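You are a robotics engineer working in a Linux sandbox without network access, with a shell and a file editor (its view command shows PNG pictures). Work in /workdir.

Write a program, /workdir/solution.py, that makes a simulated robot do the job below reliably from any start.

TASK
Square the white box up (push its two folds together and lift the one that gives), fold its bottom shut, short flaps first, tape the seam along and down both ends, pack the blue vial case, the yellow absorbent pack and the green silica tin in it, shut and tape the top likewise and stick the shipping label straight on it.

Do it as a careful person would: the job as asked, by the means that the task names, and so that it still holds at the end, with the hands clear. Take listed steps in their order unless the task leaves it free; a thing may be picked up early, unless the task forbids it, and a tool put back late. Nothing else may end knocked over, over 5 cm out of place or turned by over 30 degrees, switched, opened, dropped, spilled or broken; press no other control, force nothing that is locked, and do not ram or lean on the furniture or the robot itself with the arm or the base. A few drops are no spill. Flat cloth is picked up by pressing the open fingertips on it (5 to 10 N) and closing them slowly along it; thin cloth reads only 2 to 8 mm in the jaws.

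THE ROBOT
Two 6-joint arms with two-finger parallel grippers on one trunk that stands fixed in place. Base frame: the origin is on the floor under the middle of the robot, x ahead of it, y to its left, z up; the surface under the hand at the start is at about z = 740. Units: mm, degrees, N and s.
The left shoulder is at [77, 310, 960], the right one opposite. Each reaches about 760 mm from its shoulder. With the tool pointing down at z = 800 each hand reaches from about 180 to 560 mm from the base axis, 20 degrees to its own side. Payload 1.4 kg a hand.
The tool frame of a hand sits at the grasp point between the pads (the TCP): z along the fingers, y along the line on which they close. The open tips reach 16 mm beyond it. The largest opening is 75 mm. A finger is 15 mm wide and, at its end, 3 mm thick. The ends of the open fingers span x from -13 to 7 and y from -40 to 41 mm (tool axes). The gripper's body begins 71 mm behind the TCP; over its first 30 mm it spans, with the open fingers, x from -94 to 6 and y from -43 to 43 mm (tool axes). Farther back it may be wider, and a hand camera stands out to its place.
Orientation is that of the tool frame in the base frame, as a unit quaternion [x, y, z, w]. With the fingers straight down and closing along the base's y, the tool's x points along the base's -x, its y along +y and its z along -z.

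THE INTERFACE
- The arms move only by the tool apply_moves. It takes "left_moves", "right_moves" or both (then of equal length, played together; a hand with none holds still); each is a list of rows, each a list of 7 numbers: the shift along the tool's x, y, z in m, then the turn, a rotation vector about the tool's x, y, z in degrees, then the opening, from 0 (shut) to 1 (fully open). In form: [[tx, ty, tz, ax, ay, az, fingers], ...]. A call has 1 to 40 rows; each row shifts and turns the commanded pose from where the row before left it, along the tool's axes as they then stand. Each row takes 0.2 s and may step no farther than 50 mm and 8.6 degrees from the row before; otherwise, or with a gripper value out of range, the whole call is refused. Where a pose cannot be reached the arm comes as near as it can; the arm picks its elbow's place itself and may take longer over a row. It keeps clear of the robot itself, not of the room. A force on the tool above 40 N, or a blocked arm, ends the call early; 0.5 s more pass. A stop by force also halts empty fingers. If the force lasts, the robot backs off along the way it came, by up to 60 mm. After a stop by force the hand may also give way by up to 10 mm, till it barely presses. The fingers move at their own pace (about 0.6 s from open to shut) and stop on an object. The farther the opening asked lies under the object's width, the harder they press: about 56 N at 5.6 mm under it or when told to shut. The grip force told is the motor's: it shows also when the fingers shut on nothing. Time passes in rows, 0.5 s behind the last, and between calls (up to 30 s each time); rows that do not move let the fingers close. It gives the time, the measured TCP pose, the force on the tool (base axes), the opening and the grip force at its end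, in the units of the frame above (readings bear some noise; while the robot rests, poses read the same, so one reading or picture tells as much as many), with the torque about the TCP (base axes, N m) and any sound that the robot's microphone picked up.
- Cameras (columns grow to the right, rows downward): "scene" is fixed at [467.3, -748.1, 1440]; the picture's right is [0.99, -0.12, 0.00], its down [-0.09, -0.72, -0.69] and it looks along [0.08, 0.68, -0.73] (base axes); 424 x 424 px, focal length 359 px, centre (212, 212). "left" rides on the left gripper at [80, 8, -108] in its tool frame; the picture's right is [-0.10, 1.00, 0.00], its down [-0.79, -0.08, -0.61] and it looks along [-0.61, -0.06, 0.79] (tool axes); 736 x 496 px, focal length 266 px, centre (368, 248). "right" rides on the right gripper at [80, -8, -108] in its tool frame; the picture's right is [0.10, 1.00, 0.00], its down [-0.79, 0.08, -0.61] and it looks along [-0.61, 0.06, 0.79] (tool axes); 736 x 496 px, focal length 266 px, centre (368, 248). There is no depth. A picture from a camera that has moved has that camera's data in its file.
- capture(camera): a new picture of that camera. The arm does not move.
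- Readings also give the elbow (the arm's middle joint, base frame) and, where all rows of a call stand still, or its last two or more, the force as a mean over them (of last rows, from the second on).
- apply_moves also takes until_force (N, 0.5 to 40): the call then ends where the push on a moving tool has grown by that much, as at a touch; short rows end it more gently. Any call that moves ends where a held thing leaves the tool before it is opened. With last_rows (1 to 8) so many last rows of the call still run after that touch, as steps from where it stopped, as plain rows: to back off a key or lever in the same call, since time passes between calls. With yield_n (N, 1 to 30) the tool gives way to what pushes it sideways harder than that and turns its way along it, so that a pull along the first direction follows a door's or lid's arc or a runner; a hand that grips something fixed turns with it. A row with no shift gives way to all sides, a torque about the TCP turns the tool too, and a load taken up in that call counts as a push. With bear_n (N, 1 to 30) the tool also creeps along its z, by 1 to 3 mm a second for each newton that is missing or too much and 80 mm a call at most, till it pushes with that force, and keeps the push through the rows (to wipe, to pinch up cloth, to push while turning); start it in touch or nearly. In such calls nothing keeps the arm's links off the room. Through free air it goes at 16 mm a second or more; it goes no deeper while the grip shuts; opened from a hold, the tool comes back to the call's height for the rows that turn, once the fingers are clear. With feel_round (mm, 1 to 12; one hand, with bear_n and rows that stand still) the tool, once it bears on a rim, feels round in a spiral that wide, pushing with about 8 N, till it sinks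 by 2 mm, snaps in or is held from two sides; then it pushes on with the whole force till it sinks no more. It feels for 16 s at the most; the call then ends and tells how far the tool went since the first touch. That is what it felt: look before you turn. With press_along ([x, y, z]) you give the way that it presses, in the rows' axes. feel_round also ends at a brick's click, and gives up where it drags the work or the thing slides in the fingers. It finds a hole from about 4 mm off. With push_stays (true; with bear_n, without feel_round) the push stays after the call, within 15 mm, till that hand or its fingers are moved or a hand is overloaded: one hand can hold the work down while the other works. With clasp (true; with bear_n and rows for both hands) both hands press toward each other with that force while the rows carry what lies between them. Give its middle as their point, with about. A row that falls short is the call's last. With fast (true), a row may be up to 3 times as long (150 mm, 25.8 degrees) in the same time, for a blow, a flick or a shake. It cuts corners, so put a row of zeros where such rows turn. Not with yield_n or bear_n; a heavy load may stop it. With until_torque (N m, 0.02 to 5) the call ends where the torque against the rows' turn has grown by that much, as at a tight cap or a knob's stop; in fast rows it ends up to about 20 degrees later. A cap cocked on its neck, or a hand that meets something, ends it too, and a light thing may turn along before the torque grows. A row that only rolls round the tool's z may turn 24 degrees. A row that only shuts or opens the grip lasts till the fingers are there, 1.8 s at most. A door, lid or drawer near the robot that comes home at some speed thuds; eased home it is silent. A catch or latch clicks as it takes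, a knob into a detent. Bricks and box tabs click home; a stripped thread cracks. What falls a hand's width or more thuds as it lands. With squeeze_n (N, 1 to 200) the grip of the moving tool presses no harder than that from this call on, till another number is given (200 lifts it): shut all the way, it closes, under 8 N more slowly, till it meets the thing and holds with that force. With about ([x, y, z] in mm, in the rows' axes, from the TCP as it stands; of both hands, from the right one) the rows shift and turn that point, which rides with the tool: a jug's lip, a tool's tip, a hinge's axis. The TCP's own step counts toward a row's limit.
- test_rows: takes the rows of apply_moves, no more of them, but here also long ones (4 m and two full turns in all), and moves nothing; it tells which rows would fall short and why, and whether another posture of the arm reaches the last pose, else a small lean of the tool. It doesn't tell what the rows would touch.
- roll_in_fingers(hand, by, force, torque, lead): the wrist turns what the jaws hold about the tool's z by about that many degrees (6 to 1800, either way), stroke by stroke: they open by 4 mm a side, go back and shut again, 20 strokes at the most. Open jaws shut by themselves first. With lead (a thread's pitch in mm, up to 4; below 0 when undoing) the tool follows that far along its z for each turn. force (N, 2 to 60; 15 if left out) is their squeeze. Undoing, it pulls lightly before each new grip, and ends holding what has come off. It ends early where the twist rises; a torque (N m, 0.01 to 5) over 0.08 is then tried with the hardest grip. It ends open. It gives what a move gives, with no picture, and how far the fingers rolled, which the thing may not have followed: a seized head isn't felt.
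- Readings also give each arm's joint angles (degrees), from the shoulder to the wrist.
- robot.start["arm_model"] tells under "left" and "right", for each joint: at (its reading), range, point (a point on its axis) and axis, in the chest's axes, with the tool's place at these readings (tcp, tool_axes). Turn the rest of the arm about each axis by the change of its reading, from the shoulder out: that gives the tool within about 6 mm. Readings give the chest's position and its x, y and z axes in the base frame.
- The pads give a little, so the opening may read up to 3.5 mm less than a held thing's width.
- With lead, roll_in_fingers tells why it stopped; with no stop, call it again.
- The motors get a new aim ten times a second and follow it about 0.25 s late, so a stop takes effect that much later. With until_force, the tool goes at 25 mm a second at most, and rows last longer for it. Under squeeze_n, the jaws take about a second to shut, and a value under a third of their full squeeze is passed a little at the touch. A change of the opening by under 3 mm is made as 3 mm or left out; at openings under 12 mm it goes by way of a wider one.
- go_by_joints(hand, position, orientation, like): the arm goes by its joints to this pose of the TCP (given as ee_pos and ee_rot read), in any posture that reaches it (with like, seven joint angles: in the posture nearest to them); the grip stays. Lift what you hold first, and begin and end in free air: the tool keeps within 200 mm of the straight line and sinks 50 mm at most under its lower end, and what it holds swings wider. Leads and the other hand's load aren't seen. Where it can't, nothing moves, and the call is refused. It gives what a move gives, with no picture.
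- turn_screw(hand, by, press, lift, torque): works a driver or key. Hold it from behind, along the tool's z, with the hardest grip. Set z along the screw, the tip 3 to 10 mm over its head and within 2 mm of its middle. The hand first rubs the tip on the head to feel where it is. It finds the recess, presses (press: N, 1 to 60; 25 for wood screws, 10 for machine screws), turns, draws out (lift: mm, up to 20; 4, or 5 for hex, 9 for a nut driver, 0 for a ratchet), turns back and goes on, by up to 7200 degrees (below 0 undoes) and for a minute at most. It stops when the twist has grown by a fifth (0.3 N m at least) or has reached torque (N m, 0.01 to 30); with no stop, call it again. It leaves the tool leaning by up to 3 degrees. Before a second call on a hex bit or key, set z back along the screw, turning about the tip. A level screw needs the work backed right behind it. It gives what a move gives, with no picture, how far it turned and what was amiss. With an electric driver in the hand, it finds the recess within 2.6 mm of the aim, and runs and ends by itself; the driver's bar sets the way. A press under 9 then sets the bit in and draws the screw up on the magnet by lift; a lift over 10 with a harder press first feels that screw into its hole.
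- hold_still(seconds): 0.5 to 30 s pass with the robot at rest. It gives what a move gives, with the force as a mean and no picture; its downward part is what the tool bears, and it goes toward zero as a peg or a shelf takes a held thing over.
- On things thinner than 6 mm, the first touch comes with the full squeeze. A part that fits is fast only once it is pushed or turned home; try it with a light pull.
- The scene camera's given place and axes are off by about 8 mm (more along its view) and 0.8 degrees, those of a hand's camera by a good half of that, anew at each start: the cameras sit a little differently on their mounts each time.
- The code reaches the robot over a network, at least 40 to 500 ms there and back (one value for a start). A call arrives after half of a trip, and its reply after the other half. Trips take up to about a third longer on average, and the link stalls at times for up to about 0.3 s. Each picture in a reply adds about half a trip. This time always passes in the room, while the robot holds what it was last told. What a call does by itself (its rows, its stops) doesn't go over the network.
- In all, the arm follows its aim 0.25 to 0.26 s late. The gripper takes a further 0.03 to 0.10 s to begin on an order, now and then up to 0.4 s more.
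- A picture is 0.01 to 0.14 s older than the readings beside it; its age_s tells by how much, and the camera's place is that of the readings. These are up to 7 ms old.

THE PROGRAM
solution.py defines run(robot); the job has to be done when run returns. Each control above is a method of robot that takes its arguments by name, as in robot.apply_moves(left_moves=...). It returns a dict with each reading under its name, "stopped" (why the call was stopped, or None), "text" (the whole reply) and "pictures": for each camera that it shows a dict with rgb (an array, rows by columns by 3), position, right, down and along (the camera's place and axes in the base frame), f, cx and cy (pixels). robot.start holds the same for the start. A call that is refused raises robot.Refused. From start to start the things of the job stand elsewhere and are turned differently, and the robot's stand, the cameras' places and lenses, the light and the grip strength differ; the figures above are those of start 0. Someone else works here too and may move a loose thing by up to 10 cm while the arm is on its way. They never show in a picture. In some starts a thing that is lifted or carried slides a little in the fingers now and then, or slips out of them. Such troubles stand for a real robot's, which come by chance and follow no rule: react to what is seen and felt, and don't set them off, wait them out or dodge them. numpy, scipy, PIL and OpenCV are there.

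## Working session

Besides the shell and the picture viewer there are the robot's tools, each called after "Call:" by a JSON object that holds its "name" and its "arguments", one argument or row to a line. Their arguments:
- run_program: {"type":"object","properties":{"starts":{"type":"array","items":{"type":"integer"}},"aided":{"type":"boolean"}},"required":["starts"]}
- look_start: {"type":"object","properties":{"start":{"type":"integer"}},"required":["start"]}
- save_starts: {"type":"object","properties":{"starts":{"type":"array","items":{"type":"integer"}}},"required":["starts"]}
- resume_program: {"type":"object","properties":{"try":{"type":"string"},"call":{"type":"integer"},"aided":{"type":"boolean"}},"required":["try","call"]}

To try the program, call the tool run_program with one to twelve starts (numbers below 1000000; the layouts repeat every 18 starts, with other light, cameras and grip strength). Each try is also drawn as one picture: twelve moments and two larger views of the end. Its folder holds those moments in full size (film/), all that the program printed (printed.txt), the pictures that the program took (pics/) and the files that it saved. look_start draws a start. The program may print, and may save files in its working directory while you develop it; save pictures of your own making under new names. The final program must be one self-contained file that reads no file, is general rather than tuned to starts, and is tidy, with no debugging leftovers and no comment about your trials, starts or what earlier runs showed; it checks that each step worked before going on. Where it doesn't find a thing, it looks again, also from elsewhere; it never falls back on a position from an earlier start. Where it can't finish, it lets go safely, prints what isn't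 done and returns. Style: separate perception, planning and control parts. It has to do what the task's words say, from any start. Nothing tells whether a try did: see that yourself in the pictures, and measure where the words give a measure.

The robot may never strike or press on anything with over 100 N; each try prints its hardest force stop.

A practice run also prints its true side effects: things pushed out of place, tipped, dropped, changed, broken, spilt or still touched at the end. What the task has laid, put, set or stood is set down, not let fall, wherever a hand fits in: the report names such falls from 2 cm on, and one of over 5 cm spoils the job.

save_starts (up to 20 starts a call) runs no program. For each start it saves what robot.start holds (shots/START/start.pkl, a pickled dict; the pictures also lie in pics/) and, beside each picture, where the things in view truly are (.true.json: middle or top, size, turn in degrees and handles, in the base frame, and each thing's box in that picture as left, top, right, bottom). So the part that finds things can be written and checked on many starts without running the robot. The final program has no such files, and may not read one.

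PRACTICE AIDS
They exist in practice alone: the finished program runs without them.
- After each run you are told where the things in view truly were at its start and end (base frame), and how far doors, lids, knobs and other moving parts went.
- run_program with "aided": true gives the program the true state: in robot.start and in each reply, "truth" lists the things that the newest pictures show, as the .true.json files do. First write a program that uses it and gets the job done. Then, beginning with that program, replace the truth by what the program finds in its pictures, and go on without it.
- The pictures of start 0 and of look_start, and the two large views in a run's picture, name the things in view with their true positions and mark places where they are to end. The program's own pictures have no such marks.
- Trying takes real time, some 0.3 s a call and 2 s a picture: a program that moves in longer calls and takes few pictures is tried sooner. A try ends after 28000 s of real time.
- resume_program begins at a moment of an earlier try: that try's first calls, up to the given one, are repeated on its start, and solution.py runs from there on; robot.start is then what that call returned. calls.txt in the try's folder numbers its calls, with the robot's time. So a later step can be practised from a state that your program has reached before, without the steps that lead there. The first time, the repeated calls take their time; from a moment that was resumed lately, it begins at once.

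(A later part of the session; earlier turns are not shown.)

```bash
cd /workdir; cat src/e_planning3.py src/f_control.py
```

```text
# --- the recipes ----------------------------------------------------------------------

X, Y = EYE[0], EYE[1]
END_WALL = HALF_LENGTH + HALF_CARD
REST = {hand: Aim(tool_at(hand, mirrored(hand, (-10, -25, 125, 45, 10, 0))), 1.0) for hand in HANDS}


def touch(frame, point, R, into, force=0.0, grip=0.0, down=0.0):
    """The fingertips at a point of a frame, leading with the corner that meets the surface first."""
    x, y, _ = np.tanh(4 * into @ R)
    at = vec(9 * x - 3, 3 * y * (grip == 0), 16)
    return Aim(frame @ placing(at, vec(*point), R), grip, frame.R @ into * force - UP * down, at)


def both(aim_of):
    return {hand: aim_of(hand, SIDE[hand]) for hand in HANDS}


def way(start, goal, bow):
    """Places from a start to a goal, on a line that may bow toward the robot or away."""
    return [start.toward(goal, share).shifted(X * bow * sin(180 * share)) for share in (0.25, 0.5, 0.75, 1)]


@recipe(tilt=(12, 28, 45), apart=(60, 110, 150), near=(-40, 10, 60), bow=(-60, 0, 60))
def dragging(flat, goal, tilt, apart, near, bow):
    def press(place, height, force=0):
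        return both(lambda hand, side: touch(Frame(), place @ (-near, apart * side, 11 + height),
                                             leaning(-25 * side, tilt, -25 * side), -UP, force))

    script = Script()
    script.add("ready", flat.model, **press(flat.place, 45))
    script.add("take", flat.model, **press(flat.place, 0))
    for place in (flat.place, *way(flat.place, goal, bow)):
        script.add("shift", flat.at(place).model, **press(place, 0, 10))
    for height in (0, 45):
        script.add("leave", **press(goal, height))
    return script


@recipe(left_toward=(-110, -50, -10), left_tilt=(20, 45, 70), right_toward=(10, 55, 120), right_tilt=(20, 42, 70),
        left_roll=(-100, 0, 100), right_roll=(-100, 0, 100), follow=(0, 0.5, 1), near=(-25, 0, 25),
        up=(-15, 10, 30), bow=(-60, 0, 60))
def shifting(carton, goal, left_toward, left_tilt, right_toward, right_tilt, left_roll, right_roll,
             follow, near, up, bow):
    """Two fingertips, one on each end wall, slide the box over the table."""
    lean = {"left": (left_toward, left_tilt, left_toward + left_roll),
            "right": (right_toward, right_tilt, right_toward + right_roll)}

    def hold(place, gap, force=0, raised=0):
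        middle = (carton.place.yaw + goal.yaw) / 2
        turn = rot_z(follow * (place.yaw - middle) + (middle - 90) / 2 - place.yaw)
        point = vec(0, near, carton.attitude.p[2] + up + raised) - X * up * sin(carton.lean) * sin(carton.tip)
        return both(lambda hand, side: touch(place, point + X * side * (END_WALL + gap),
                                             turn @ leaning(*lean[hand]), -side * X, force))

    script = Script()
    script.add("ready", carton.solid, **hold(carton.place, 28, raised=10))
    script.add("take", carton.solid, **hold(carton.place, 0))
    for place in (carton.place, *way(carton.place, goal, bow)):
        script.add("shift", carton.at(place).solid, **hold(place, 0, 8))
    for gap in (0, 25):
        script.add("leave", carton.at(goal).solid, **hold(goal, gap, raised=gap / 3))
    return script


def opened(flat):
    """The box as it lies when the fold that gives has been lifted upright."""
    return Carton(BOX, flat.place @ level(0, 68, 90, 0), tip=90, lean=5)


@recipe(station=((450, 500, 560), (-260, -100, 100), (-25, 0, 25)),
        left_toward=(-115, -90, -50), left_tilt=(15, 27, 42), right_toward=(-10, 15, 45), right_tilt=(14, 22, 34))
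def opening(flat, left_toward, left_tilt, right_toward, right_tilt, force=20):
    """The fingertips push the folds together; the right one carries its fold up by friction."""
    def folds(angle, force, gap=0, raised=0):
        height = max(0, 150 * sin(angle) - 6.5)
        return {"left": touch(flat.place, (0, 185 + gap, raised), leaning(left_toward, left_tilt), -Y, force, down=2),
                "right": touch(flat.place, (0, -38 - 150 * cos(angle) - gap, height + raised),
                               leaning(right_toward, right_tilt), Y, force, down=2 * (angle == 0))}

    script = Script()
    script.add("ready", flat.model, **folds(0, 0, 16, 35))
    script.add("take", flat.model, **folds(0, 0, 16))
    script.add("take", **folds(0, 0))
    for angle, share in ((0, 1), (12, 0.8), (25, 0.5), (45, 0.2), (70, 0)):
        script.add("lift", **folds(angle, force * share))
    script.add("lift", opened(flat).model, **folds(88, 0))
    script.update({"next " + name: run for name, run in overfolding(opened(flat)).items()})
    return script


@recipe(left_toward=(-100, -65, -40), left_tilt=(45, 52, 65), left_yaw=(-60, -20, 60),
        right_toward=(-10, 15, 45), right_tilt=(16, 25, 36), far=(-25, 0, 25))
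def overfolding(carton, left_toward, left_tilt, left_yaw, right_toward, right_tilt, far):
    """The walls are pushed well past square, so that they spring back to about square."""
    floor = carton.place @ level(HALF_WIDTH * sin(carton.lean), 0, -90, 0)

    def leant(angle):
        return replace(carton, lean=90 - angle, place=floor @ level(0, -HALF_WIDTH * cos(angle), 90, 0))

    def push(angle, lead):
        along, into = vec(0, -cos(angle), sin(angle)), vec(0, sin(angle), cos(angle))
        point = vec(far, -HALF_LENGTH, HALF_CARD) + along * (138 - max(0, angle - 90) / 8) + into * lead
        return touch(floor, point, leaning(right_toward, right_tilt), into)

    def stop(gap, raised=0):
        point = (far, HALF_LENGTH - 32 * max(0, sin(carton.lean)) + gap, 32 + raised)
        return touch(floor, point, leaning(left_toward, left_tilt, left_yaw), -Y)

    script, start = Script(), min(90 - carton.lean, 95)
    script.add("ready", carton.model, left=stop(20), right=push(start, -22))
    script.add("take", carton.model, left=stop(0), right=push(start, -2))
    for angle in np.linspace(start, 108, 4)[1:]:
        script.add("push", leant(angle).model, right=push(angle, 4))
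    script.add("push", leant(108).model, left=stop(45, 15))
    script.add("clear", leant(135).model, left=REST["left"])
    for angle in (122, 135, 146):
        script.add("over", leant(min(angle, 135)).model, right=push(angle, 4))
    for angle, lead in ((125, 0), (105, -4), (85, -20), (68, -24)):
        script.add("back", right=push(angle, lead))
    return script.then(standing_up(leant(80), x=425, y=np.clip(floor.p[1], -100, 60)))


@recipe(station=((470, 510, 570), (-170, -20, 130), (65, 90, 115)),
        x=(385, 425, 470), y=(-170, -10, 130), yaw=(62, 90, 118), pitch=(7, 12, 20), last=(14, 17, 27),
        lift=(25, 50, 70), up=(0, 12, 30))
def standing_up(carton, x, y, yaw, pitch, last, lift, up):
    """Both hands pinch the short flaps that face the robot and turn that end up.

    The wrists cannot turn all the way, so the flaps swing in a light grip for the last part.
    """
    grasp = axes((0, sin(pitch), -cos(pitch)), Y)

    def pinch(box, grip, back=0, raised=0, turn=0):
        return both(lambda hand, side: Aim(box.frame.raised(raised) @ Frame(
            (side * HALF_LENGTH - up * sin(box.lean), -up * cos(box.lean), 83 + back), rot_x(turn) @ grasp), grip))

    def tipped(tip):
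        box = replace(carton, lean=0.0, tip=tip)
        shift = HALF_WIDTH * (1 - cos(tip)) + box.depth * sin(tip)
        return box.at(level(x, y, yaw) @ Frame(Y * shift))

    script = Script()
    script.add("ready", carton.solid, **pinch(carton, 0.6, 80, 15))
    script.add("take", carton.solid, **pinch(carton, 0.6, 55))
    script.add("take", carton.solid, **pinch(carton, 0.6))
    for share in np.linspace(0, 1, 7):
        box = replace(carton, lean=0.0, tip=90 + (last - 90) * share,
                      place=carton.place.toward(tipped(last).place, share))
        height = lift + (12 - lift) * share
        script.add("turn", box.at(box.place.raised(height)).solid, **pinch(box, 0, raised=height))
    script.add("rest", **pinch(tipped(last), 0, raised=1))
    for tip in np.linspace(last, 0, 3)[1:]:
        script.add("swing", tipped(tip).solid, **pinch(tipped(tip), 0, raised=-1, turn=tip - last))
    script.add("leave", tipped(0).solid, **pinch(tipped(0), 0.5, 68, turn=-last - 15))
    script.result = tipped(0)
    return script.then(folding_short(tipped(0)))


def flap_touch(top, outward, hinge, R, angle, out=HALF_CARD, radius=57, along=ZERO):
    """A fingertip on the outside of a flap that is folded in by an angle."""
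    up, normal = UP * cos(angle) - outward * sin(angle), outward * cos(angle) + UP * sin(angle)
    return touch(top, hinge + along + up * radius + normal * out, R, -normal)


@recipe(station=((380, 425, 470), (-170, -10, 130), (62, 90, 118)), forward=(2, 8, 16), near=(-25, -8, 20))
def folding_short(carton, forward, near):
    """Each short flap is pushed deep into the box, so that it springs back to about level."""
    def at(left, right, **how):
        def aim(hand, side):
            angle, tilt = left if hand == "left" else right
            R = axes((-side * sin(tilt) / cos(tilt), -sin(forward) / cos(forward), -1), side * X)
            return flap_touch(carton.top, side * X, vec(side * HALF_LENGTH, near, SHORT_HINGE - LID), R, angle, **how)
        return both(aim)

    script = Script()
    bare = carton.model._replace(blocks=[b for k, b in enumerate(carton.model.blocks) if k not in (1, 4)])
    script.add("ready", carton.model, **at((0, 32), (0, 32), out=28, radius=105))
    script.add("take", carton.model, **at((0, 32), (0, 32), out=22))
    for angle in (0, 25, 50, 75, 100, 130):
        script.add("fold", bare, **at((angle, 32), (angle, 32)))
    deep, aside = ((145, 20), (160, 8), (172, 7), (160, 8), (145, 20), (130, 35)), (130, 35)
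    for stage in deep:
        script.add("deep", bare, **at(stage, aside))
    for stage in deep:
        script.add("deep", bare, **at(aside, stage))
    for angle in (100, 60):
        script.add("leave", bare, **at((angle, 32), (angle, 32)))
    script.add("leave", bare, **at((30, 32), (30, 32), radius=110))
    return script


TAPING_STATION = ((400, 455, 510), (-170, -55, 60), (118, 135, 152))


@recipe(station=TAPING_STATION, right_along=(-60, 0, 40), right_slant=(-0.1, 0.3, 0.9), right_tilt=(28, 38, 52),
        left_along=(-10, 15, 70), left_slant=(0.05, 0.15, 0.6), left_tilt=(42, 55, 68))
def folding_long(carton, right_along, right_slant, right_tilt, left_along, left_slant, left_tilt):
    """Both long flaps are pushed a little past level."""
    def at(angle, **how):
        def one(outward, along, z):
            return flap_touch(carton.top, outward, outward * HALF_WIDTH + UP * (LONG_HINGE - LID), axes(z, Y),
                              angle, along=X * along, **how)
        return {"right": one(Y, right_along, (right_slant, -sin(right_tilt), -cos(right_tilt))),
                "left": one(-Y, left_along, (-sin(left_tilt), left_slant, -cos(left_tilt)))}

    def folded(angle):
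        return replace(carton, flaps=(90.0, 90.0, angle, angle)).solid

    script = Script()
    script.add("ready", carton.model, **at(0, out=25, radius=105))
    script.add("take", carton.model, **at(0, out=22, radius=55))
    for angle in (0, 25, 50, 75, 90):
        script.add("fold", folded(angle), **at(angle, radius=55))
    script.add("fold", **at(107, radius=55))
    for angle in (80, 50):
        script.add("leave", **at(angle, radius=55))
    script.add("leave", folded(45), **at(25, out=10, radius=85))
    return script


@recipe(station=TAPING_STATION, hold_along=(55, 70, 90), hold_tilt=(35, 45, 65), brace_along=(-30, 45, 62),
        brace_toward=(100, 130, 150), brace_tilt=(35, 62, 76), brace_grip=(0.6, 0.8, 1), flip=[0, 180])
def taping(carton, grasp, hold_along, hold_tilt, brace_along, brace_toward, brace_tilt, brace_grip, flip):
    """The left hand holds the flaps shut, then steadies the box; the right one rolls the tape on."""
    script, top, box = Script(), carton.top, replace(carton, flaps=SHUT).solid
    wall = END_WALL + ROLLER_RADIUS

    def roll(name, along, height, lean, push=ZERO, **left):
        R = axes(Y, (-sin(lean), 0, -cos(lean)))
        gun = top @ placing(ROLLER, vec(along, 0, height), R)
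        aim = Aim(gun @ grasp, 0.0, top.R @ push, grasp.inverse @ ROLLER)
        script.add(name, box, carried=MODELS[GUN].at(gun), right=aim, **left)

    def hold(height, force=0):
        return touch(top, (hold_along, 0, height), axes((-sin(hold_tilt), 0, -cos(hold_tilt)), X), -UP, force, 1.0)

    def brace(height, force=0):
        across = -66 + brace_grip * FULL_OPENING / 2 * abs(cos(brace_toward))
        return touch(top, (brace_along, across, height), leaning(brace_toward, brace_tilt, brace_toward + flip),
                     -UP, force, brace_grip)

    roll("ready", -wall - 40, -25, -20, left=hold(75))
    for height, force in ((0, 0), (0, 15)):
        script.add("hold", box, left=hold(height, force))
    for along, height, force in ((-wall - 15, -50, 0), (-wall, -50, 0), (-wall, -50, 6), (-wall, 0, 6)):
        roll("start", along, height, -20, X * force)
    for angle in (30, 60, 90):
        roll("start", -END_WALL - ROLLER_RADIUS * cos(angle), ROLLER_RADIUS * sin(angle), -20 + angle * 5 / 9,
             6 * (X * cos(angle) - UP * sin(angle)))
    roll("start", hold_along - 90, ROLLER_RADIUS, 30, -7 * UP)
    for aim in (hold(0), hold(30), brace(30), brace(0), brace(0, 22)):
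        roll("brace", hold_along - 90, ROLLER_RADIUS, 30, -7 * UP, left=aim)
    for along, lean in ((40, 30), (80, 38)):
        roll("finish", along, ROLLER_RADIUS, lean, -7 * UP)
    for angle in (0, 30, 60, 90):
        roll("finish", END_WALL + ROLLER_RADIUS * sin(angle), ROLLER_RADIUS * cos(angle), 50 + angle / 9,
             -7 * (X * sin(angle) + UP * cos(angle)))
    roll("finish", wall, -52, 60, -7 * X)
    roll("cut", wall, -52, 30, -4 * X)
    roll("leave", wall + 20, -52, 30)
    roll("leave", wall + 20, 45, 30, left=brace(0))
    script.add("leave", box, left=brace(35))
    return script


@recipe(station=((385, 440, 490), (-170, -10, 130), (62, 90, 118)),
        x=(440, 495, 540), y=(-170, -10, 130), yaw=(65, 90, 115), cant=(8, 12, 15), roll=(12, 25, 42), up=(30, 42, 48))
def laying_down(carton, x, y, yaw, cant, roll, up):
    """The open fingertips clasp the end walls and turn the open end from below toward the robot."""
    fin = vec(0, -cos(roll), -sin(roll))

    def clasp(box, gap, force=0):
        return both(lambda hand, side: touch(
            box.frame, (side * (END_WALL + gap), -up, 0),
            axes(-side * X * cos(cant) - fin * sin(cant), -fin), -side * X, force, 1.0))

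    script, lying = Script(), replace(carton, place=level(x, y, yaw), tip=90.0)
    script.add("ready", carton.solid, **clasp(carton, 25))
    for force in (0, 15):
        script.add("take", carton.solid, **clasp(carton, 0, force))
    for share in np.linspace(0, 1, 7):
        box = replace(carton, place=carton.place.toward(lying.place, share).raised(14), tip=180 - 90 * share)
        script.add("turn", box.solid, **clasp(box, 0, 15))
    for gap, force in ((0, 15), (0, 0), (25, 0)):
        script.add("leave", lying.solid, **clasp(lying, gap, force))
    script.result = lying
    return script.then(standing_up(lying, x=425, y=y))


def grasp_of(point, tilt, flipped=False, turn=0.0):
    """The tool in a thing's frame, pointing down and along its x."""
    return Frame(ZERO, rot_z(turn)) @ Frame(point, axes((sin(tilt), 0, -cos(tilt)), X if flipped else -X))


# The gun can be picked up as it lies only with the near grasp, and worked only with the other.
NEAR_GRASP = grasp_of((-99.5, HANDLE[1], 21), 20)
WORKING_GRASP = grasp_of((-85.5, HANDLE[1], 21), 15, flipped=True)


def add_taking(script, thing, hand, grasp, opening, lift):
    tool = thing.place @ grasp
    script.add("ready", thing.model, **{hand: Aim(tool.backed(75), opening), OTHER[hand]: REST[OTHER[hand]]})
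    script.add("take", thing.model, **{hand: Aim(tool, opening)})
    script.add("lift", thing.at(thing.place.raised(lift)).model, **{hand: Aim(tool.raised(lift), 0.0)})


def moving(thing, hand, grasp, goal, opening, lift):
    script = Script()
    add_taking(script, thing, hand, grasp, opening, lift)
    for place in way(thing.place.raised(lift), goal.raised(lift), 0):
        script.add("carry", thing.at(place).model, **{hand: Aim(place @ grasp, 0.0)})
    script.add("put", thing.at(goal).model, **{hand: Aim(goal @ grasp, 0.0)})
    script.add("leave", thing.at(goal).model, **{hand: Aim((goal @ grasp).backed(75), opening)})
    script.grasp, script.result = grasp, thing.at(goal)
    return script


def item_grasp(item, tilt, ahead, flipped, end, spin):
    height = ITEM_SIZE[item.name][2]
    if item.name == TIN:
        return grasp_of((0, 0, height - 12), tilt, flipped, spin - item.place.yaw)
    return grasp_of((ahead, 0, height - 10), tilt, flipped, end)


@recipe(tilt=(0, 15, 40), spin=(-100, 0, 100), turn=(-90, 0, 90), lift=(12, 20, 120), end=[0, 180], flipped=[False, True])
def setting_aside(item, hand, spot, tilt, spin, turn, lift, end, flipped):
    grasp = item_grasp(item, tilt, 0, flipped, end, spin)
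    return moving(item, hand, grasp, level(*spot[:2], item.place.yaw + turn), 1.0, lift)


@recipe(x=(400, 520, 640), y=(-560, -420, -250), yaw=(30, 62, 100), lift=(15, 25, 60))
def parking_gun(gun, x, y, yaw, lift):
    """The gun is laid down at an angle at which the working grasp is within reach."""
    script = moving(gun, "right", NEAR_GRASP, level(x, y, yaw), 0.7, lift)
    script.update({"next " + name: run for name, run in taking_gun(script.result).items()})
    return script


@recipe(lift=(25, 50, 60))
def returning_gun(gun, home, lift):
    return moving(gun, "right", NEAR_GRASP, home, 0.7, lift)


@recipe()
def taking_gun(gun):
    script = Script()
    add_taking(script, gun, "right", WORKING_GRASP, 0.7, 60)
    return script


FLOOR = HALF_CARD - SHORT_HINGE


@recipe(station=((360, 420, 480), (-170, 0, 150), (55, 90, 125)),
        tilt=(0, 10, 30), ahead=(-10, 5, 26), along=(-12, 0, 12), cant=(4, 12, 16), spin=(-100, 0, 100),
        end=[0, 180], flipped=[False, True])
def packing(carton, item, hand, across, base, tilt, ahead, along, cant, spin, end, flipped):
    """An item goes in lengthwise, canted so that the hand stays in the middle of the box."""
    script, size = Script(), ITEM_SIZE[item.name]
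    grasp = item_grasp(item, tilt, ahead, flipped, end, spin)
    add_taking(script, item, hand, grasp, 1.0, 60)
    heading = spin - item.place.yaw if item.name == TIN else end
    slant = np.sign(across) * cant
    R = rot_x(slant) @ rot_z(90 + 90 * SIDE[hand] - heading)
    inside = carton.frame @ Frame((along, across, FLOOR + base + size[1] / 2 * sin(cant)), R)
    out = carton.frame.R @ vec(0, -across, LONG_HINGE + FLAP + 20 - FLOOR - base)
    loose = (size[1] + 7) / FULL_OPENING
    for name, share, grip in (("above", 1, 0), ("lower", 0.6, 0), ("lower", 0.3, 0), ("lower", 0, 0),
                              ("leave", 0.1, loose), ("leave", 0.6, loose), ("leave", 1, loose)):
        script.add(name, carton.model, False, **{hand: Aim(inside.shifted(out * share) @ grasp, grip or size[1] / 75)})
    script.grasp, script.result = grasp, item.at(carton.frame @ level(along, across, 0, FLOOR + base))
    return script


# ======================================================================================
# Control
# ======================================================================================

# What a hand carries, in the tool's axes.
Load = namedtuple("Load", "shape weight centre")


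class Arms:
    """Moves both arms by true poses of their tools, allowing for their soft, offset joints."""

    def __init__(self, robot):
        self.robot, self.reply = robot, robot.start
        self.offsets = {hand: np.zeros(6) for hand in HANDS}
        self.load = dict.fromkeys(HANDS)
        self.aim = {hand: Aim(self.tool(hand), 1.0) for hand in HANDS}
        self.told = {hand: tool_at(hand, self.readings(hand)) for hand in HANDS}
        self.heard = ""

    # --- readings ---

    def readings(self, hand):
        j, side = self.reply[hand + "_joint angles"], -SIDE[hand]
        return vec(side * j[0], j[1], j[3], j[4], side * (j[5] - 90), side * j[6])

    def joints(self, hand):
        return self.readings(hand) + self.offsets[hand]

    def tool(self, hand):
        return tool_at(hand, self.joints(hand))

    def width(self, hand):
        return self.reply[hand + "_grip_width"]

    def pushing(self, hand, at=FINGERTIP):
        """The force that the hand exerts, judged by how far its joints give."""
        give = np.radians(joints_at(hand, self.told[hand]) - self.readings(hand))
        trust = 1 / vec(1.2, 1.2, 1.2, 0.1, 0.1, 0.08)
        levers = jacobian(hand, self.joints(hand), self.tool(hand) @ at).T
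        return np.linalg.lstsq(levers * trust[:, None], JOINT_STIFFNESS * give * trust, rcond=None)[0]

    def shape(self, hand, q=None, grip=None):
        q = self.joints(hand) if q is None else q
        shape = arm_shape(hand, q, self.width(hand) / FULL_OPENING if grip is None else grip)
        if self.load[hand]:
            shape = balls(shape, carried(tool_at(hand, q), self.load[hand].shape))
        return shape

    def recalibrate(self, offsets):
        self.offsets = offsets
        for hand in HANDS:
            q = joints_at(hand, self.told[hand]) + offsets[hand]
            self.aim[hand] = Aim(tool_at(hand, q), self.aim[hand].grip)

    def anchor(self, hand):
        """Makes the robot's own idea of the commanded pose the same as the one kept here."""
        told = self.told[hand]
        self._take(self.robot.go_by_joints(
            hand=hand, position=told.p.tolist(), like=list(self.reply[hand + "_joint angles"]),
            orientation=Rotation.from_matrix(told.R).as_quat().tolist()))

    # --- moves ---

    def move(self, step=30.0, turn=6.0, squeeze=None, touch=None, **ways):
        """Leads each named hand straight through its aims, in step with the other one.

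        With touch, the move ends at a push of that many newtons; the result tells whether it did.
        """
        ways = {hand: [as_aim(aim) for aim in (way if isinstance(way, list) else [way])]
                for hand, way in ways.items()}
        tracks = {hand: [self.aim[hand]] for hand in ways}
        for k in range(max(map(len, ways.values()))):
            legs = {hand: (tracks[hand][-1], way[min(k, len(way) - 1)]) for hand, way in ways.items()}
            count = max(rows_needed(a, b, step, turn) for a, b in legs.values())
            for hand, (a, b) in legs.items():
                tracks[hand] += [between(a, b, (i + 1) / count) for i in range(count)]
        options = {"squeeze_n": squeeze, "until_force": touch}
        stopped = self._play({hand: track[1:] for hand, track in tracks.items()},
                             {name: value for name, value in options.items() if value})
        if stopped and not touch:
            raise Trouble("a move was stopped: " + stopped)
        return bool(stopped)

    def grip(self, squeeze=None, **grips):
        self.move(squeeze=squeeze, **{hand: [self.aim[hand]._replace(grip=grip)] * 2
                                      for hand, grip in grips.items()})

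    def travel(self, blocks, **goals):
        """Takes each named hand to its aim through free air."""
        goals = {hand: as_aim(goal) for hand, goal in goals.items()}
        goals = {hand: between(self.aim[hand], goal, 1.0) for hand, goal in goals.items()}
        routes = self._routes(blocks, goals)
        for stage in [routes] if self._fit_together(routes, goals) else [[r] for r in routes]:
            count = max(len(way) for _, way in stage)
            self.move(step=45, turn=7.5, **{
                hand: [Aim(tool_at(hand, way[min(k, len(way) - 1)]), goals[hand].grip)
                       for k in range(count)] for hand, way in stage})

    def _routes(self, blocks, goals):
        """The ways of the hands, in an order in which they can be gone one after the other."""
        failure = None
        for order in (list(goals), list(goals)[::-1])[:len(goals)]:
            at, routes = {hand: joints_at(hand, self.aim[hand].tool) for hand in HANDS}, []
            try:
                for hand in order:
                    goal, other = joints_at(hand, goals[hand].tool), OTHER[hand]
                    if joint_margin(goal) < 0:
                        raise Trouble(f"the {hand} hand cannot reach its goal")
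                    grip = goals[hand].grip
                    route = Route(hand, lambda q: self.shape(hand, q, grip), blocks,
                                  self.shape(other, at[other]), at[hand], goal)
                    if route.ends[1][1] < -3:
                        raise Trouble(f"the {hand} hand has no room at its goal")
                    way = route.find()
                    routes.append((hand, np.vstack([joint_line(a, b, 6) for a, b in zip(way, way[1:])])))
                    at[hand] = goal
                return routes
            except Trouble as trouble:
                failure = trouble
        raise failure

    def _fit_together(self, routes, goals):
        if len(routes) < 2:
            return True
        apart = [gap_between(*(self.shape(hand, way[min(k, len(way) - 1)], goals[hand].grip)
                               for hand, way in routes))
                 for k in range(max(len(way) for _, way in routes))]
        return min(apart) >= min(2 * TRAVEL_GAP, apart[0], apart[-1])

    def _command(self, hand, aim):
        """The pose to tell the robot so that the tool is at its aim and pushes as it should."""
        q = joints_at(hand, aim.tool)
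        torque = jacobian(hand, q, aim.tool @ aim.at).T @ aim.push
        if self.load[hand]:
            torque += jacobian(hand, q, aim.tool @ self.load[hand].centre)[2] * self.load[hand].weight
        q = q - self.offsets[hand] + np.degrees(torque / JOINT_STIFFNESS)
        if joint_margin(q) < 0:
            raise Trouble(f"the {hand} hand cannot reach {aim.tool.p.round()}")
        return tool_at(hand, q)

    def _play(self, tracks, options):
        commands = {hand: [self.told[hand]] + [self._command(hand, aim) for aim in track]
                    for hand, track in tracks.items()}
        count = len(next(iter(tracks.values())))
        for first in range(0, count, 40):
            part = range(first, min(first + 40, count))
            rows = {hand + "_moves": [row(*commands[hand][k:k + 2], tracks[hand][k].grip) for k in part]
                    for hand in tracks}
            self._take(self.robot.apply_moves(**rows, **options))
            for hand in tracks:
                self.aim[hand], self.told[hand] = tracks[hand][part[-1]], commands[hand][part[-1] + 1]
                if self.reply["stopped"]:
                    self.aim[hand] = Aim(self.tool(hand), self.aim[hand].grip)
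                    self.told[hand] = tool_at(hand, self.readings(hand))
            if self.reply["stopped"]:
                break
        return self.reply["stopped"]

    def _take(self, reply):
        self.reply = reply
        self.heard += str(reply.get("heard") or "")


def as_aim(goal):
    return goal if isinstance(goal, Aim) else Aim(goal)


def rows_needed(a, b, step, turn):
    distance, angle = a.tool.apart(b.tool)
    return int(max(1, np.ceil(max(distance / step, angle / turn, np.linalg.norm(b.push - a.push) / 3))))


def between(a, b, share):
    return Aim(a.tool.toward(b.tool, share), a.grip if b.grip is None else b.grip,
               a.push + (b.push - a.push) * share, a.at + (b.at - a.at) * share)


def row(before, after, grip):
    change = before.inverse @ after
    return [*(change.p / 1000).tolist(), *turn_of(change.R).tolist(), float(grip)]
```

```bash
cd /workdir; cat src/d_perception.py
```

```text
# ======================================================================================
# Perception
# ======================================================================================

CAMERAS = (*HANDS, "scene")

# Hue, its half range, and the least and greatest saturation, after white balance.
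TINTS = {"table": (31, 13, 0.17, 0.44), "orange": (27, 9, 0.48, 1), "yellow": (46, 9, 0.42, 1),
         "red": (2, 14, 0.36, 1), "green": (138, 25, 0.25, 1), "blue": (225, 20, 0.36, 1)}


class View:
    """A picture, with the frame of its camera (right, down, along) and the robot's place in it."""

    def __init__(self, name, picture, camera, robot, white):
        self.name, self.picture, self.rgb = name, picture, picture["rgb"]
        self.camera, self.white = camera, white
        self.focal, self.centre = picture["f"], vec(picture["cx"], picture["cy"]) - 0.5
        self.free = np.ones(self.rgb.shape[:2], np.uint8)
        for pixel, depth, radius in zip(*self.project(robot.centres), robot.radii) if robot else ():
            if depth > radius + 12 and np.abs(pixel).max() < 3000:
                size = (radius + 6) * self.focal / np.sqrt(depth ** 2 - radius ** 2) + 2
                cv2.circle(self.free, tuple(pixel.astype(int).tolist()), int(size), 0, -1)
        self.free[:3] = self.free[-3:] = self.free[:, :3] = self.free[:, -3:] = 0
        self._maps = {}

    def project(self, points, camera=None):
        local = (camera or self.camera).inverse @ points
        return local[..., :2] / np.maximum(local[..., 2:], 1) * self.focal + self.centre, local[..., 2]

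    def rays(self, pixels):
        """Directions in the camera's own axes."""
        pixels = np.atleast_2d(pixels)
        return unit(np.column_stack([(pixels - self.centre) / self.focal, np.ones(len(pixels))]))

    def read(self, image, pixels):
        limit = vec(image.shape[1] - 1, image.shape[0] - 1)
        index = np.clip(pixels + 0.5, 0, limit).astype(int)
        return image[index[..., 1], index[..., 0]]

    def unhidden(self, points, blocks):
        """Which points no block hides."""
        shown = np.ones(len(points), bool)
        reach = 1 - 3.0 / np.linalg.norm(points - self.camera.p, axis=1)
        for frame, half in blocks:
            start = frame.inverse @ self.camera.p
            step = frame.inverse @ points - start + 1e-9
            half = np.maximum(half - 1.0, 0.01)
            a, b = (-half - start) / step, (half - start) / step
            enter, leave = np.minimum(a, b).max(1), np.maximum(a, b).min(1)
            shown &= ~((enter < leave) & (enter < reach) & (leave > 0))
        return shown

    def shows(self, points, blocks=()):
        pixels, depth = self.project(points)
        return (depth > 25) & (self.read(self.free, pixels) > 0) & self.unhidden(points, blocks)

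    @cached_property
    def hsv(self):
        smooth = cv2.GaussianBlur((self.rgb / self.white).astype(np.float32), (0, 0), 0.8)
        hsv = cv2.cvtColor(smooth, cv2.COLOR_RGB2HSV)
        hsv[..., 2] /= np.percentile(hsv[..., 2], 97)
        return hsv

    @cached_property
    def tones(self):
        """The picture on a scale on which steps in the shade count nearly as much as lit ones."""
        return cv2.GaussianBlur(np.log(self.rgb.astype(np.float32) + 40), (0, 0), 0.7)

    def coloured(self, colour):
        if colour not in self._maps:
            hue, saturation, value = self.hsv.transpose(2, 0, 1)
            if colour in TINTS:
                middle, span, low, high = TINTS[colour]
                mask = (np.abs(wrap(hue - middle)) < span) & (saturation > low) & (saturation <= high) & (value > 0.1)
            else:
                mask = {"white": (saturation < 0.15) & (value > 0.68), "dark": value < 0.38,
                        "grey": (saturation < 0.17) & (value > 0.2)}[colour]
            self._maps[colour] = mask & (self.free > 0)
        return self._maps[colour]

    def likeness(self, colour, blur):
        """1 on this colour, -1 on bare table, 0 where the picture tells nothing."""
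        if (colour, blur) not in self._maps:
            image = self.coloured(colour).astype(np.float32) - self.coloured("table")
            self._maps[colour, blur] = cv2.GaussianBlur(image, (0, 0), blur)
        return self._maps[colour, blur]

    def edge_field(self, blur):
        """The edges of the picture, smeared out, as vectors at twice their direction."""
        if blur not in self._maps:
            dx, dy = (cv2.Sobel(self.tones, -1, *order) / 8 for order in ((1, 0), (0, 1)))
            field = np.dstack([(dy * dy - dx * dx).mean(2), -2 * (dx * dy).mean(2)])
            power = np.linalg.norm(field, axis=2)
            strongest = cv2.dilate(power, np.ones((5, 5), np.uint8))
            field *= (self.free / (strongest + 0.02 ** 2))[..., None]
            self._maps[blur] = cv2.GaussianBlur(field, (0, 0), blur) * np.hypot(1, 1.1 * blur)
        return self._maps[blur]

    def crossings(self, points, tangents, reach):
        """Looks across each edge of a model for the edge in the picture.

        Gives where it is, the direction across it, and whether one was found.
        """
        pixels = self.project(points)[0]
        along = unit(self.project(points + tangents)[0] - pixels + 1e-9)
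        across = along[:, ::-1] * (1, -1)
        steps = np.arange(-reach - 1, reach + 1.01, 0.5)
        profile = 0
        for beside in (-1.5, 0, 1.5):
            where = (pixels + along * beside)[:, None] + across[:, None] * steps[:, None]
            profile += cv2.remap(self.tones, where.astype(np.float32), None, cv2.INTER_LINEAR,
                                 borderMode=cv2.BORDER_REPLICATE) / 3
        slope = np.sqrt(((profile[:, 2:] - profile[:, :-2]) ** 2).mean(2))
        before, here, after = slope[:, :-2], slope[:, 1:-1], slope[:, 2:]
        worth = np.where((here >= before) & (here > after) & (here > 0.014),
                         np.sqrt(here) * np.exp(-(steps[2:-2] / reach) ** 2), 0)
        best = np.arange(len(points)), worth.argmax(1)
        fraction = (after - before)[best] / (2 * (2 * here - before - after)[best] + 1e-9)
        offset = steps[2:-2][best[1]] + 0.5 * np.clip(fraction, -1, 1)
        return pixels + across * offset[:, None], across, worth[best] > 0

    @cached_property
    def features(self):
        sift = cv2.SIFT_create(1200, contrastThreshold=0.02)
        points, words = sift.detectAndCompute(cv2.cvtColor(self.rgb, cv2.COLOR_RGB2GRAY), self.free)
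        if words is None:
            return np.zeros((0, 3)), np.zeros((0, 128))
        return self.rays(np.array([p.pt for p in points]) - 0.25), np.sqrt(words / words.sum(1, keepdims=True))


# --- fitting models to views ----------------------------------------------------------

def edge_match(view, points, tangents, blur):
    """How well the picture has an edge, running the same way, at each point."""
    pixels = view.project(points)[0]
    x, y = np.moveaxis(unit(view.project(points + tangents)[0] - pixels + 1e-9), -1, 0)
    field = view.read(view.edge_field(blur), pixels)
    return np.minimum(field[..., 0] * (x * x - y * y) + field[..., 1] * 2 * x * y, 1)


def skin_match(view, points, colours, blur):
    """How well the picture has the right colour at each point."""
    pixels, match = view.project(points)[0], np.zeros(points.shape[:-1])
    for colour in set(colours):
        match[..., colours == colour] = view.read(view.likeness(colour, blur), pixels[..., colours == colour, :])
    return match


def agreement(model, views, blocks=(), blur=1):
    """A score by which to choose among models of the same thing."""
    blocks, total = [*model.blocks, *blocks], 0.0
    for view in views:
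        edges, skin = view.shows(model.edges, blocks), view.shows(model.skin, blocks)
        total += (edge_match(view, model.edges[edges], model.tangents[edges], blur) - 0.2).sum()
        total += np.minimum(skin_match(view, model.skin[skin], model.colours[skin], blur), 0.2).sum()
    return total


def nudged(frame, values):
    return frame @ Frame((values[0], values[1], 0), rot_z(values[2]))


def search(form, guess, reach, turn, views, blocks=()):
    """The frame, shifted and turned in its own plane from a guess, in which a form suits the views best."""
    random, placed = np.random.default_rng(0), form.at(guess)
    blocks = [*placed.blocks, *blocks]
    seen = [(view, *(random.permutation(np.flatnonzero(view.unhidden(points, blocks)))[:most]
                     for points, most in ((placed.edges, 120), (placed.skin, 60)))) for view in views]

    def score(trials, blur):
        turns, total = np.array([rot_z(-angle) for angle in trials[:, 2]]) @ guess.R.T, np.zeros(len(trials))
        places = (guess @ (trials * vec(1, 1, 0)))[:, None]
        for view, edges, skin in seen:
            total += edge_match(view, places + form.edges[edges] @ turns, form.tangents[edges] @ turns, blur).sum(1)
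            total += skin_match(view, places + form.skin[skin] @ turns, form.colours[skin], blur).sum(1)
        return total

    limits = vec(reach, reach, turn)
    width = limits / 4
    trials = np.vstack([ZERO, random.uniform(-1, 1, (200 + 8 * int(reach + turn), 3)) * limits])
    for blur in (7, 4, 4, 2, 1):
        best = trials[np.argsort(-score(trials, blur))[:10]]
        trials = np.vstack([best, np.repeat(best, 16, 0) + random.normal(0, 1, (160, 3)) * width])
        width = width / 2
    return nudged(guess, best[0])


def edge_pairs(model, view, blocks, reach):
    """The edge points that the view shows and has an edge for, with that edge, and how many it shows."""
    shown = np.flatnonzero(view.shows(model.edges, [*model.blocks, *blocks]))
    if not len(shown):
        return shown, np.zeros((0, 2)), np.zeros((0, 2)), 0
    pixels, across, found = view.crossings(model.edges[shown], model.tangents[shown], reach)
    return shown[found], pixels[found], across[found], len(shown)


def refine(build, spreads, views, blocks=()):
    """Fits the numbers that build a model, all nought at first, to the edges in the views."""
    values = np.zeros(len(spreads))
    for reach in (6, 4, 3):
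        model = build(values)
        pairs = [(view, *edge_pairs(model, view, blocks, reach)[:3]) for view in views]
        slopes = np.dstack([build(values + step * 0.1).edges - model.edges for step in np.eye(len(values))]) * 10

        def misfit(change):
            edges = model.edges + slopes @ change
            return np.concatenate([((view.project(edges[index])[0] - pixels) * across).sum(1)
                                   for view, index, pixels, across in pairs])

        values = values + robust_step(misfit, values, spreads, reach / 2.5)
    return values


def robust_step(misfit, values, spreads, scale):
    """The change of the values that makes the misfits small, giving large ones little weight."""
    count, base = len(values), misfit(0 * values)
    slopes = np.column_stack([misfit(step * 0.01) - base for step in np.eye(count)]) * 100
    prior, change = 1 / np.asarray(spreads, float) ** 2, np.zeros(count)
    for _ in range(6):
        weights = 0.15 / (1 + ((base + slopes @ change) / scale) ** 2) ** 2
        change = -np.linalg.solve(slopes.T * weights @ slopes + np.diag(prior),
                                  slopes.T @ (weights * base) + prior * values)
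    return change


def is_seen(model, views, blocks=()):
    """Whether the views bear the model out, both by its edges and by its colours."""
    blocks, misses, shown, likeness = [*model.blocks, *blocks], [], 0, []
    for view in views:
        index, pixels, across, count = edge_pairs(model, view, blocks, 4)
        misses += list(np.abs(((view.project(model.edges[index])[0] - pixels) * across).sum(1)))
        shown += count
        skin = view.shows(model.skin, blocks)
        likeness += list(skin_match(view, model.skin[skin], model.colours[skin], 1))
    return shown >= 25 and (np.array(misses) < 2.5).sum() > 0.55 * shown and np.sum(likeness) > 0.3 * len(likeness)


def locate(form, guess, reach, turn, views, blocks=()):
    found = search(form, guess, reach, turn, views, blocks)
    if reach > 40 or turn > 30:
        found = search(form, found, 20, 15, views, blocks)
    return nudged(found, refine(lambda values: form.at(nudged(found, values)), (8, 8, 8), views, blocks))


def fit_thing(guess, reach, turn, views, blocks):
    if guess.name == BOX:
        return fit_carton(guess, reach, turn, views, blocks)
    return guess.at(locate(guess.form, guess.place, reach, 1 if guess.name == TIN else turn, views, blocks))


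def fit_carton(guess, reach, turn, views, blocks):
    """The box near a guess, with the lean of its walls and the angles of the flaps that are ajar."""
    def best(cartons):
        return max(cartons, key=lambda carton: agreement(carton.model, views, blocks))

    loose = not guess.bottom_shut and guess.flaps != SHUT
    leans = guess.lean + (vec(-24, -12, 0, 12, 24) if loose and guess.tip == 90 else vec(0))
    cartons = [replace(guess, lean=lean) for lean in leans]
    found = best(c.at(locate(c.form, c.place, reach, turn, views, blocks)) for c in cartons)
    ajar = np.isin(guess.flaps, (0, 90), invert=True)
    for flap in np.eye(4)[ajar]:
        found = best(replace(found, flaps=tuple(found.flaps + flap * change)) for change in range(-28, 29, 4))

    def build(values):
        return replace(found, place=nudged(found.place, values), lean=found.lean + values[3] * loose,
                       flaps=tuple(found.flaps + values[4:] * ajar))

    return build(refine(lambda values: build(values).model, (6, 6, 4, 4, 4, 4, 4, 4), views, blocks))


def fit_held(thing, tool, views, blocks):
    """A thing in the fingers, which may have slid between them."""
    jaws = tool @ Frame(ZERO, rot_x(90))
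    within = jaws.inverse @ thing.place
    form = thing.form.at(within)
    jaws = search(form, jaws, 14, 10, views, blocks)
    values = refine(lambda values: form.at(adjusted(jaws, values)), (5, 5, 2, 1.5, 1.5, 4), views, blocks)
    return thing.at(adjusted(jaws, values) @ within)


# --- calibration ----------------------------------------------------------------------

# How far an arm's joint readings and its camera's place and turn may be off, and how much
# further the camera may stray in any one posture.
ARM_SPREADS = vec(0.7, 0.6, 0.6, 1.5, 2, 2.5, 0.8, 0.8, 1.5, 0.3, 0.3, 0.3)
STRAY_SPREADS = vec(1.2, 1.2, 1.2, 0.18, 0.18, 0.18)


def adjusted(frame, values):
    return frame @ Frame(values[:3], rot(values[3:]))


def align_camera(views, model, spreads, blocks=()):
    """The true frame of the camera that took these views, from a model whose place is known."""
    given = views[0].camera

    def score(values):
        for view in views:
            view.camera = adjusted(given, values)
        return sum(edge_match(view, model.edges, model.tangents, 2).sum() for view in views)

    values = max(np.random.default_rng(0).normal(0, 1.3, (600, 6)) * spreads, key=score)
    for reach in (6, 4, 3, 3):
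        score(values)
        pairs = [(view, *edge_pairs(model, view, blocks, reach)[:3]) for view in views]

        def misfit(change):
            camera = adjusted(given, values + change)
            return 2 * np.concatenate([((view.project(model.edges[index], camera)[0] - pixels) * across).sum(1)
                                       for view, index, pixels, across in pairs])

        values = values + robust_step(misfit, values, spreads, reach)
    score(values)
    return views[0].camera


def mount_from_fingers(hand, views):
    """Where a hand's camera sits, from the open fingers, which alone stay put in its pictures."""
    blend = np.percentile([view.rgb for view in views], 70, axis=0).astype(np.uint8)
    view = View(hand, {**views[0].picture, "rgb": blend}, camera_mount(hand), None, views[0].white)
    return align_camera([view], fingers_model(), vec(3, 3, 5.5, 0.3, 0.3, 0.3))


def matched_rays(views):
    """Pairs of rays from two views to the same feature, with the numbers of the views."""
    numbers, rays = [], []
    for (i, a), (j, b) in combinations(enumerate(view.features for view in views), 2):
        if min(len(a[0]), len(b[0])) > 2:
            distance = 2 - 2 * a[1] @ b[1].T
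            nearest, rows = np.argpartition(distance, 1, axis=1), np.arange(len(distance))
            clear = distance[rows, nearest[:, 0]] < 0.6 * distance[rows, nearest[:, 1]]
            clear &= distance.argmin(0)[nearest[:, 0]] == rows
            numbers += [(i, j)] * clear.sum()
            rays.append(np.stack([a[0][clear], b[0][nearest[clear, 0]]], axis=1))
    every = len(numbers) // 3000 + 1
    return np.array(numbers)[::every], np.concatenate(rays)[::every]


class Calibration:
    """Finds the errors of the joint readings from the hands' views of the same features and things."""

    def __init__(self, views, readings, mounts):
        self.views, self.readings, self.mounts = views, readings, mounts
        self.numbers, self.rays = matched_rays(views)
        self.errors = np.zeros(24 + 6 * len(views))
        self.spreads = np.concatenate([ARM_SPREADS, ARM_SPREADS, np.tile(STRAY_SPREADS, len(views))])

    def result(self, hand, errors=None):
        """The offsets of the arm's joints and the mount of its camera."""
        own = (self.errors if errors is None else errors)[12 * HANDS.index(hand):][:12]
        return own[:6], adjusted(self.mounts[hand], own[6:])

    def _cameras(self, errors):
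        arms = {hand: self.result(hand, errors) for hand in HANDS}
        return [adjusted(tool_at(view.name, q + arms[view.name][0]) @ arms[view.name][1], stray)
                for view, q, stray in zip(self.views, self.readings, errors[24:].reshape(-1, 6))]

    def _ray_misfit(self, cameras):
        places, turns = np.array([c.p for c in cameras]), np.array([c.R for c in cameras])
        a, b = np.einsum("nkij,nkj->kni", turns[self.numbers], self.rays)
        base = unit(places[self.numbers[:, 0]] - places[self.numbers[:, 1]])
        size = np.sqrt((np.cross(a, base) ** 2 + np.cross(b, base) ** 2).sum(1))
        return (np.cross(a, b) * base).sum(1) / size * self.views[0].focal

    def _correct(self, change):
        self.errors = self.errors + change
        for view, camera in zip(self.views, self._cameras(self.errors)):
            view.camera = camera

    def fit_features(self):
        for scale in (30, 14, 6, 3):
            self._correct(robust_step(lambda change: self._ray_misfit(self._cameras(self.errors + change)) * 4 / scale,
                                      self.errors, self.spreads, 4))

    def fit_things(self, things):
        """Adds the edges of things of known size, which fix the height; gives the things anew."""
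        shifts, count = np.zeros(3 * len(things)), len(self.errors)

        def placed(values):
            return [thing.at(nudged(thing.place, v)) for thing, v in zip(things, values.reshape(-1, 3))]

        def model(values):
            return joined(*(thing.model for thing in placed(values)))

        for reach in (9, 6, 4, 3, 3):
            pairs = [edge_pairs(model(shifts), view, TRUNK, reach)[:3] for view in self.views]

            def misfit(change):
                cameras, edges = self._cameras(self.errors + change[:count]), model(shifts + change[count:]).edges
                return np.concatenate([3 * self._ray_misfit(cameras)] + [
                    1.5 * ((view.project(edges[index], camera)[0] - pixels) * across).sum(1)
                    for view, camera, (index, pixels, across) in zip(self.views, cameras, pairs)])

            change = robust_step(misfit, np.concatenate([self.errors, shifts]),
                                 np.concatenate([self.spreads, np.full(len(shifts), 20)]), reach)
            self._correct(change[:count])
            shifts = shifts + change[count:]
        return placed(shifts)


def white_of(views):
    """The colour that a camera gives to the box, the brightest thing in the middle of the table."""
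    grid = np.array(list(product(range(330, 640, 6), range(-300, 300, 6), [TABLE])))
    tints = []
    for view in views:
        shades = view.read(view.rgb, view.project(grid[view.shows(grid)])[0]).astype(float)
        if len(shades) > 300:
            bright = np.median(shades[shades[:, 2] >= np.percentile(shades[:, 2], 85)], axis=0)
            tints.append(bright / bright.mean())
    return np.median(tints, axis=0) if tints else np.ones(3)


# --- finding things on the table ------------------------------------------------------

GRID_X, GRID_Y = np.arange(220, 900, 5), np.arange(-760, 800, 5)
GRID = np.array(list(product(GRID_X, GRID_Y, [TABLE]))).reshape(len(GRID_X), len(GRID_Y), 3)
# By which colours, at what height and over what width a thing is first made out, and how far
# from there and from straight it is then sought.
CLUES = {FLAT: (["white"], 9, 250, 50, 45), CASE: (["blue"], 15, 60, 30, 90), PACK: (["yellow"], 12, 60, 30, 90),
         TIN: (["green"], 15, 40, 30, 1), GUN: (["orange", "red"], 30, 110, 30, 180),
         FEEDER: (["dark"], 0, 100, 60, 45), LEAFLET: (["grey"], 0, 250, 130, 20),
         BOX: (["grey"], 0, 160, 70, 45)}


def colour_map(views, colours, height):
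    """For each spot of the grid, the share of the views in which it has one of these colours."""
    points = GRID.reshape(-1, 3) + UP * height
    votes, seen = np.zeros(len(points)), np.zeros(len(points))
    for view in views:
        shown, pixels = view.shows(points, TRUNK), view.project(points)[0]
        votes += shown * sum(view.read(view.coloured(colour), pixels) for colour in colours)
        seen += shown
    return (votes / (seen + 0.3)).reshape(GRID.shape[:2])


class Bench:
    """What is known of the table and of the things on it."""

    def __init__(self):
        self.things = {}
        self.near, self.right, self.left = GRID_X[0], GRID_Y[0], GRID_Y[-1]

    @property
    def table(self):
        return block((self.near + 400, (self.left + self.right) / 2, TABLE - 50), (800, self.left - self.right, 100))

    def blocks(self, *without):
        """Everything that stands on the table, and the trunk."""
        return TRUNK + [b for name, thing in self.things.items() if name not in without for b in thing.model.blocks]

    def put(self, thing):
        self.things[thing.name] = thing

    def inset(self, points):
        """How far points lie inside the table's edges."""
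        x, y = points[..., 0], points[..., 1]
        return np.minimum(x - self.near, np.minimum(y - self.right, self.left - y))

    def measure_table(self, views):
        bare = colour_map(views, ["table"], 0) > 0.45
        rows, columns = np.flatnonzero(bare.sum(1) > 30), np.flatnonzero(bare.sum(0) > 12)
        if not len(rows) or not len(columns):
            raise Trouble("the table is not to be seen")
        self.near, self.right, self.left = GRID_X[rows[0]], GRID_Y[columns[0]], GRID_Y[columns[-1]]

    def spot(self, name, views):
        """Where on the table the thing's colours show best, if anywhere."""
        colours, height, width = CLUES[name][:3]
        within = self.inset(GRID) > 25 * (name in (FEEDER, LEAFLET, BOX))
        if name in (FLAT, BOX, LEAFLET):
            within &= (GRID[..., 0] > 700) if name == LEAFLET else (GRID[..., 0] < 640)
        share = cv2.GaussianBlur(colour_map(views, colours, height) * within, (0, 0), width / 15)
        return GRID.reshape(-1, 3)[share.argmax()] if share.max() > 0.2 else None

    def find(self, name, views, others=()):
        """Looks for a thing as it is expected, then anywhere, also in the other states given.

        Tells whether it was found.
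        """
        blocks, known = self.blocks(name), self.things.get(name)

        def guesses():
            if known:
                yield [known], 20, 8
                yield [known, *others], 70, 25
            spot = self.spot(name, views)
            if spot is not None:
                place = level(750 if name == LEAFLET else spot[0], spot[1], known.place.yaw if known else 0)
                yield [thing.at(place) for thing in (known or Thing(name, place), *others)], *CLUES[name][3:]

        for things, reach, turn in guesses():
            found = max((fit_thing(thing, reach, turn, views, blocks) for thing in things),
                        key=lambda thing: agreement(thing.model, views, blocks))
            if is_seen(found.model, views, blocks):
                self.put(found)
                return True
        return False


class Eyes:
    """Takes pictures and knows where the cameras truly are."""

    def __init__(self, robot, arms):
        self.robot, self.arms = robot, arms
        self.mounts = {hand: camera_mount(hand) for hand in HANDS}
        self.white = {name: np.ones(3) for name in CAMERAS}
        self.scene = None

    def look(self, *names):
        robot = balls(*(arm_shape(hand, self.arms.joints(hand), self.arms.width(hand) / FULL_OPENING)
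                        for hand in HANDS))
        views = []
        for name in names or CAMERAS:
            picture = self.robot.capture(camera=name)["pictures"][name]
            if name in HANDS:
                camera = self.arms.tool(name) @ self.mounts[name]
            else:
                camera = self.scene or Frame(picture["position"], axes(picture["along"], picture["right"]))
            views.append(View(name, picture, camera, robot, self.white[name]))
        return views

    def calibrate(self, views, readings, bench):
        """From the survey's views and the joint readings that go with those of the hands."""
        of = {name: [view for view in views if view.name == name] for name in CAMERAS}
        self.white = {name: white_of(of[name]) for name in CAMERAS}
        for view in views:
            view.white = self.white[view.name]
        close = [view for view in views if view.name in HANDS]
        fit = Calibration(close, readings, {hand: mount_from_fingers(hand, of[hand]) for hand in HANDS})
        fit.fit_features()
        spots = {name: bench.spot(name, close) for name in (FLAT, *ITEM_SIZE)}
        rough = [fit_thing(Thing(name, level(*spot[:2], 0)), *CLUES[name][3:], close[::3], TRUNK)
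                 for name, spot in spots.items() if spot is not None]
        if not rough:
            raise Trouble("neither the box nor what goes in it is to be seen")
        for thing in fit.fit_things(rough):
            bench.put(thing)
        self.mounts = {hand: fit.result(hand)[1] for hand in HANDS}
        self.arms.recalibrate({hand: fit.result(hand)[0] for hand in HANDS})
        bench.measure_table(close)
        for name in MODELS:
            if not bench.find(name, close):
                bench.things.pop(name, None)
        known = joined(*(thing.model for thing in bench.things.values()))
        self.scene = align_camera(of["scene"], known, vec(6, 6, 10, 0.7, 0.7, 0.7), TRUNK)
```

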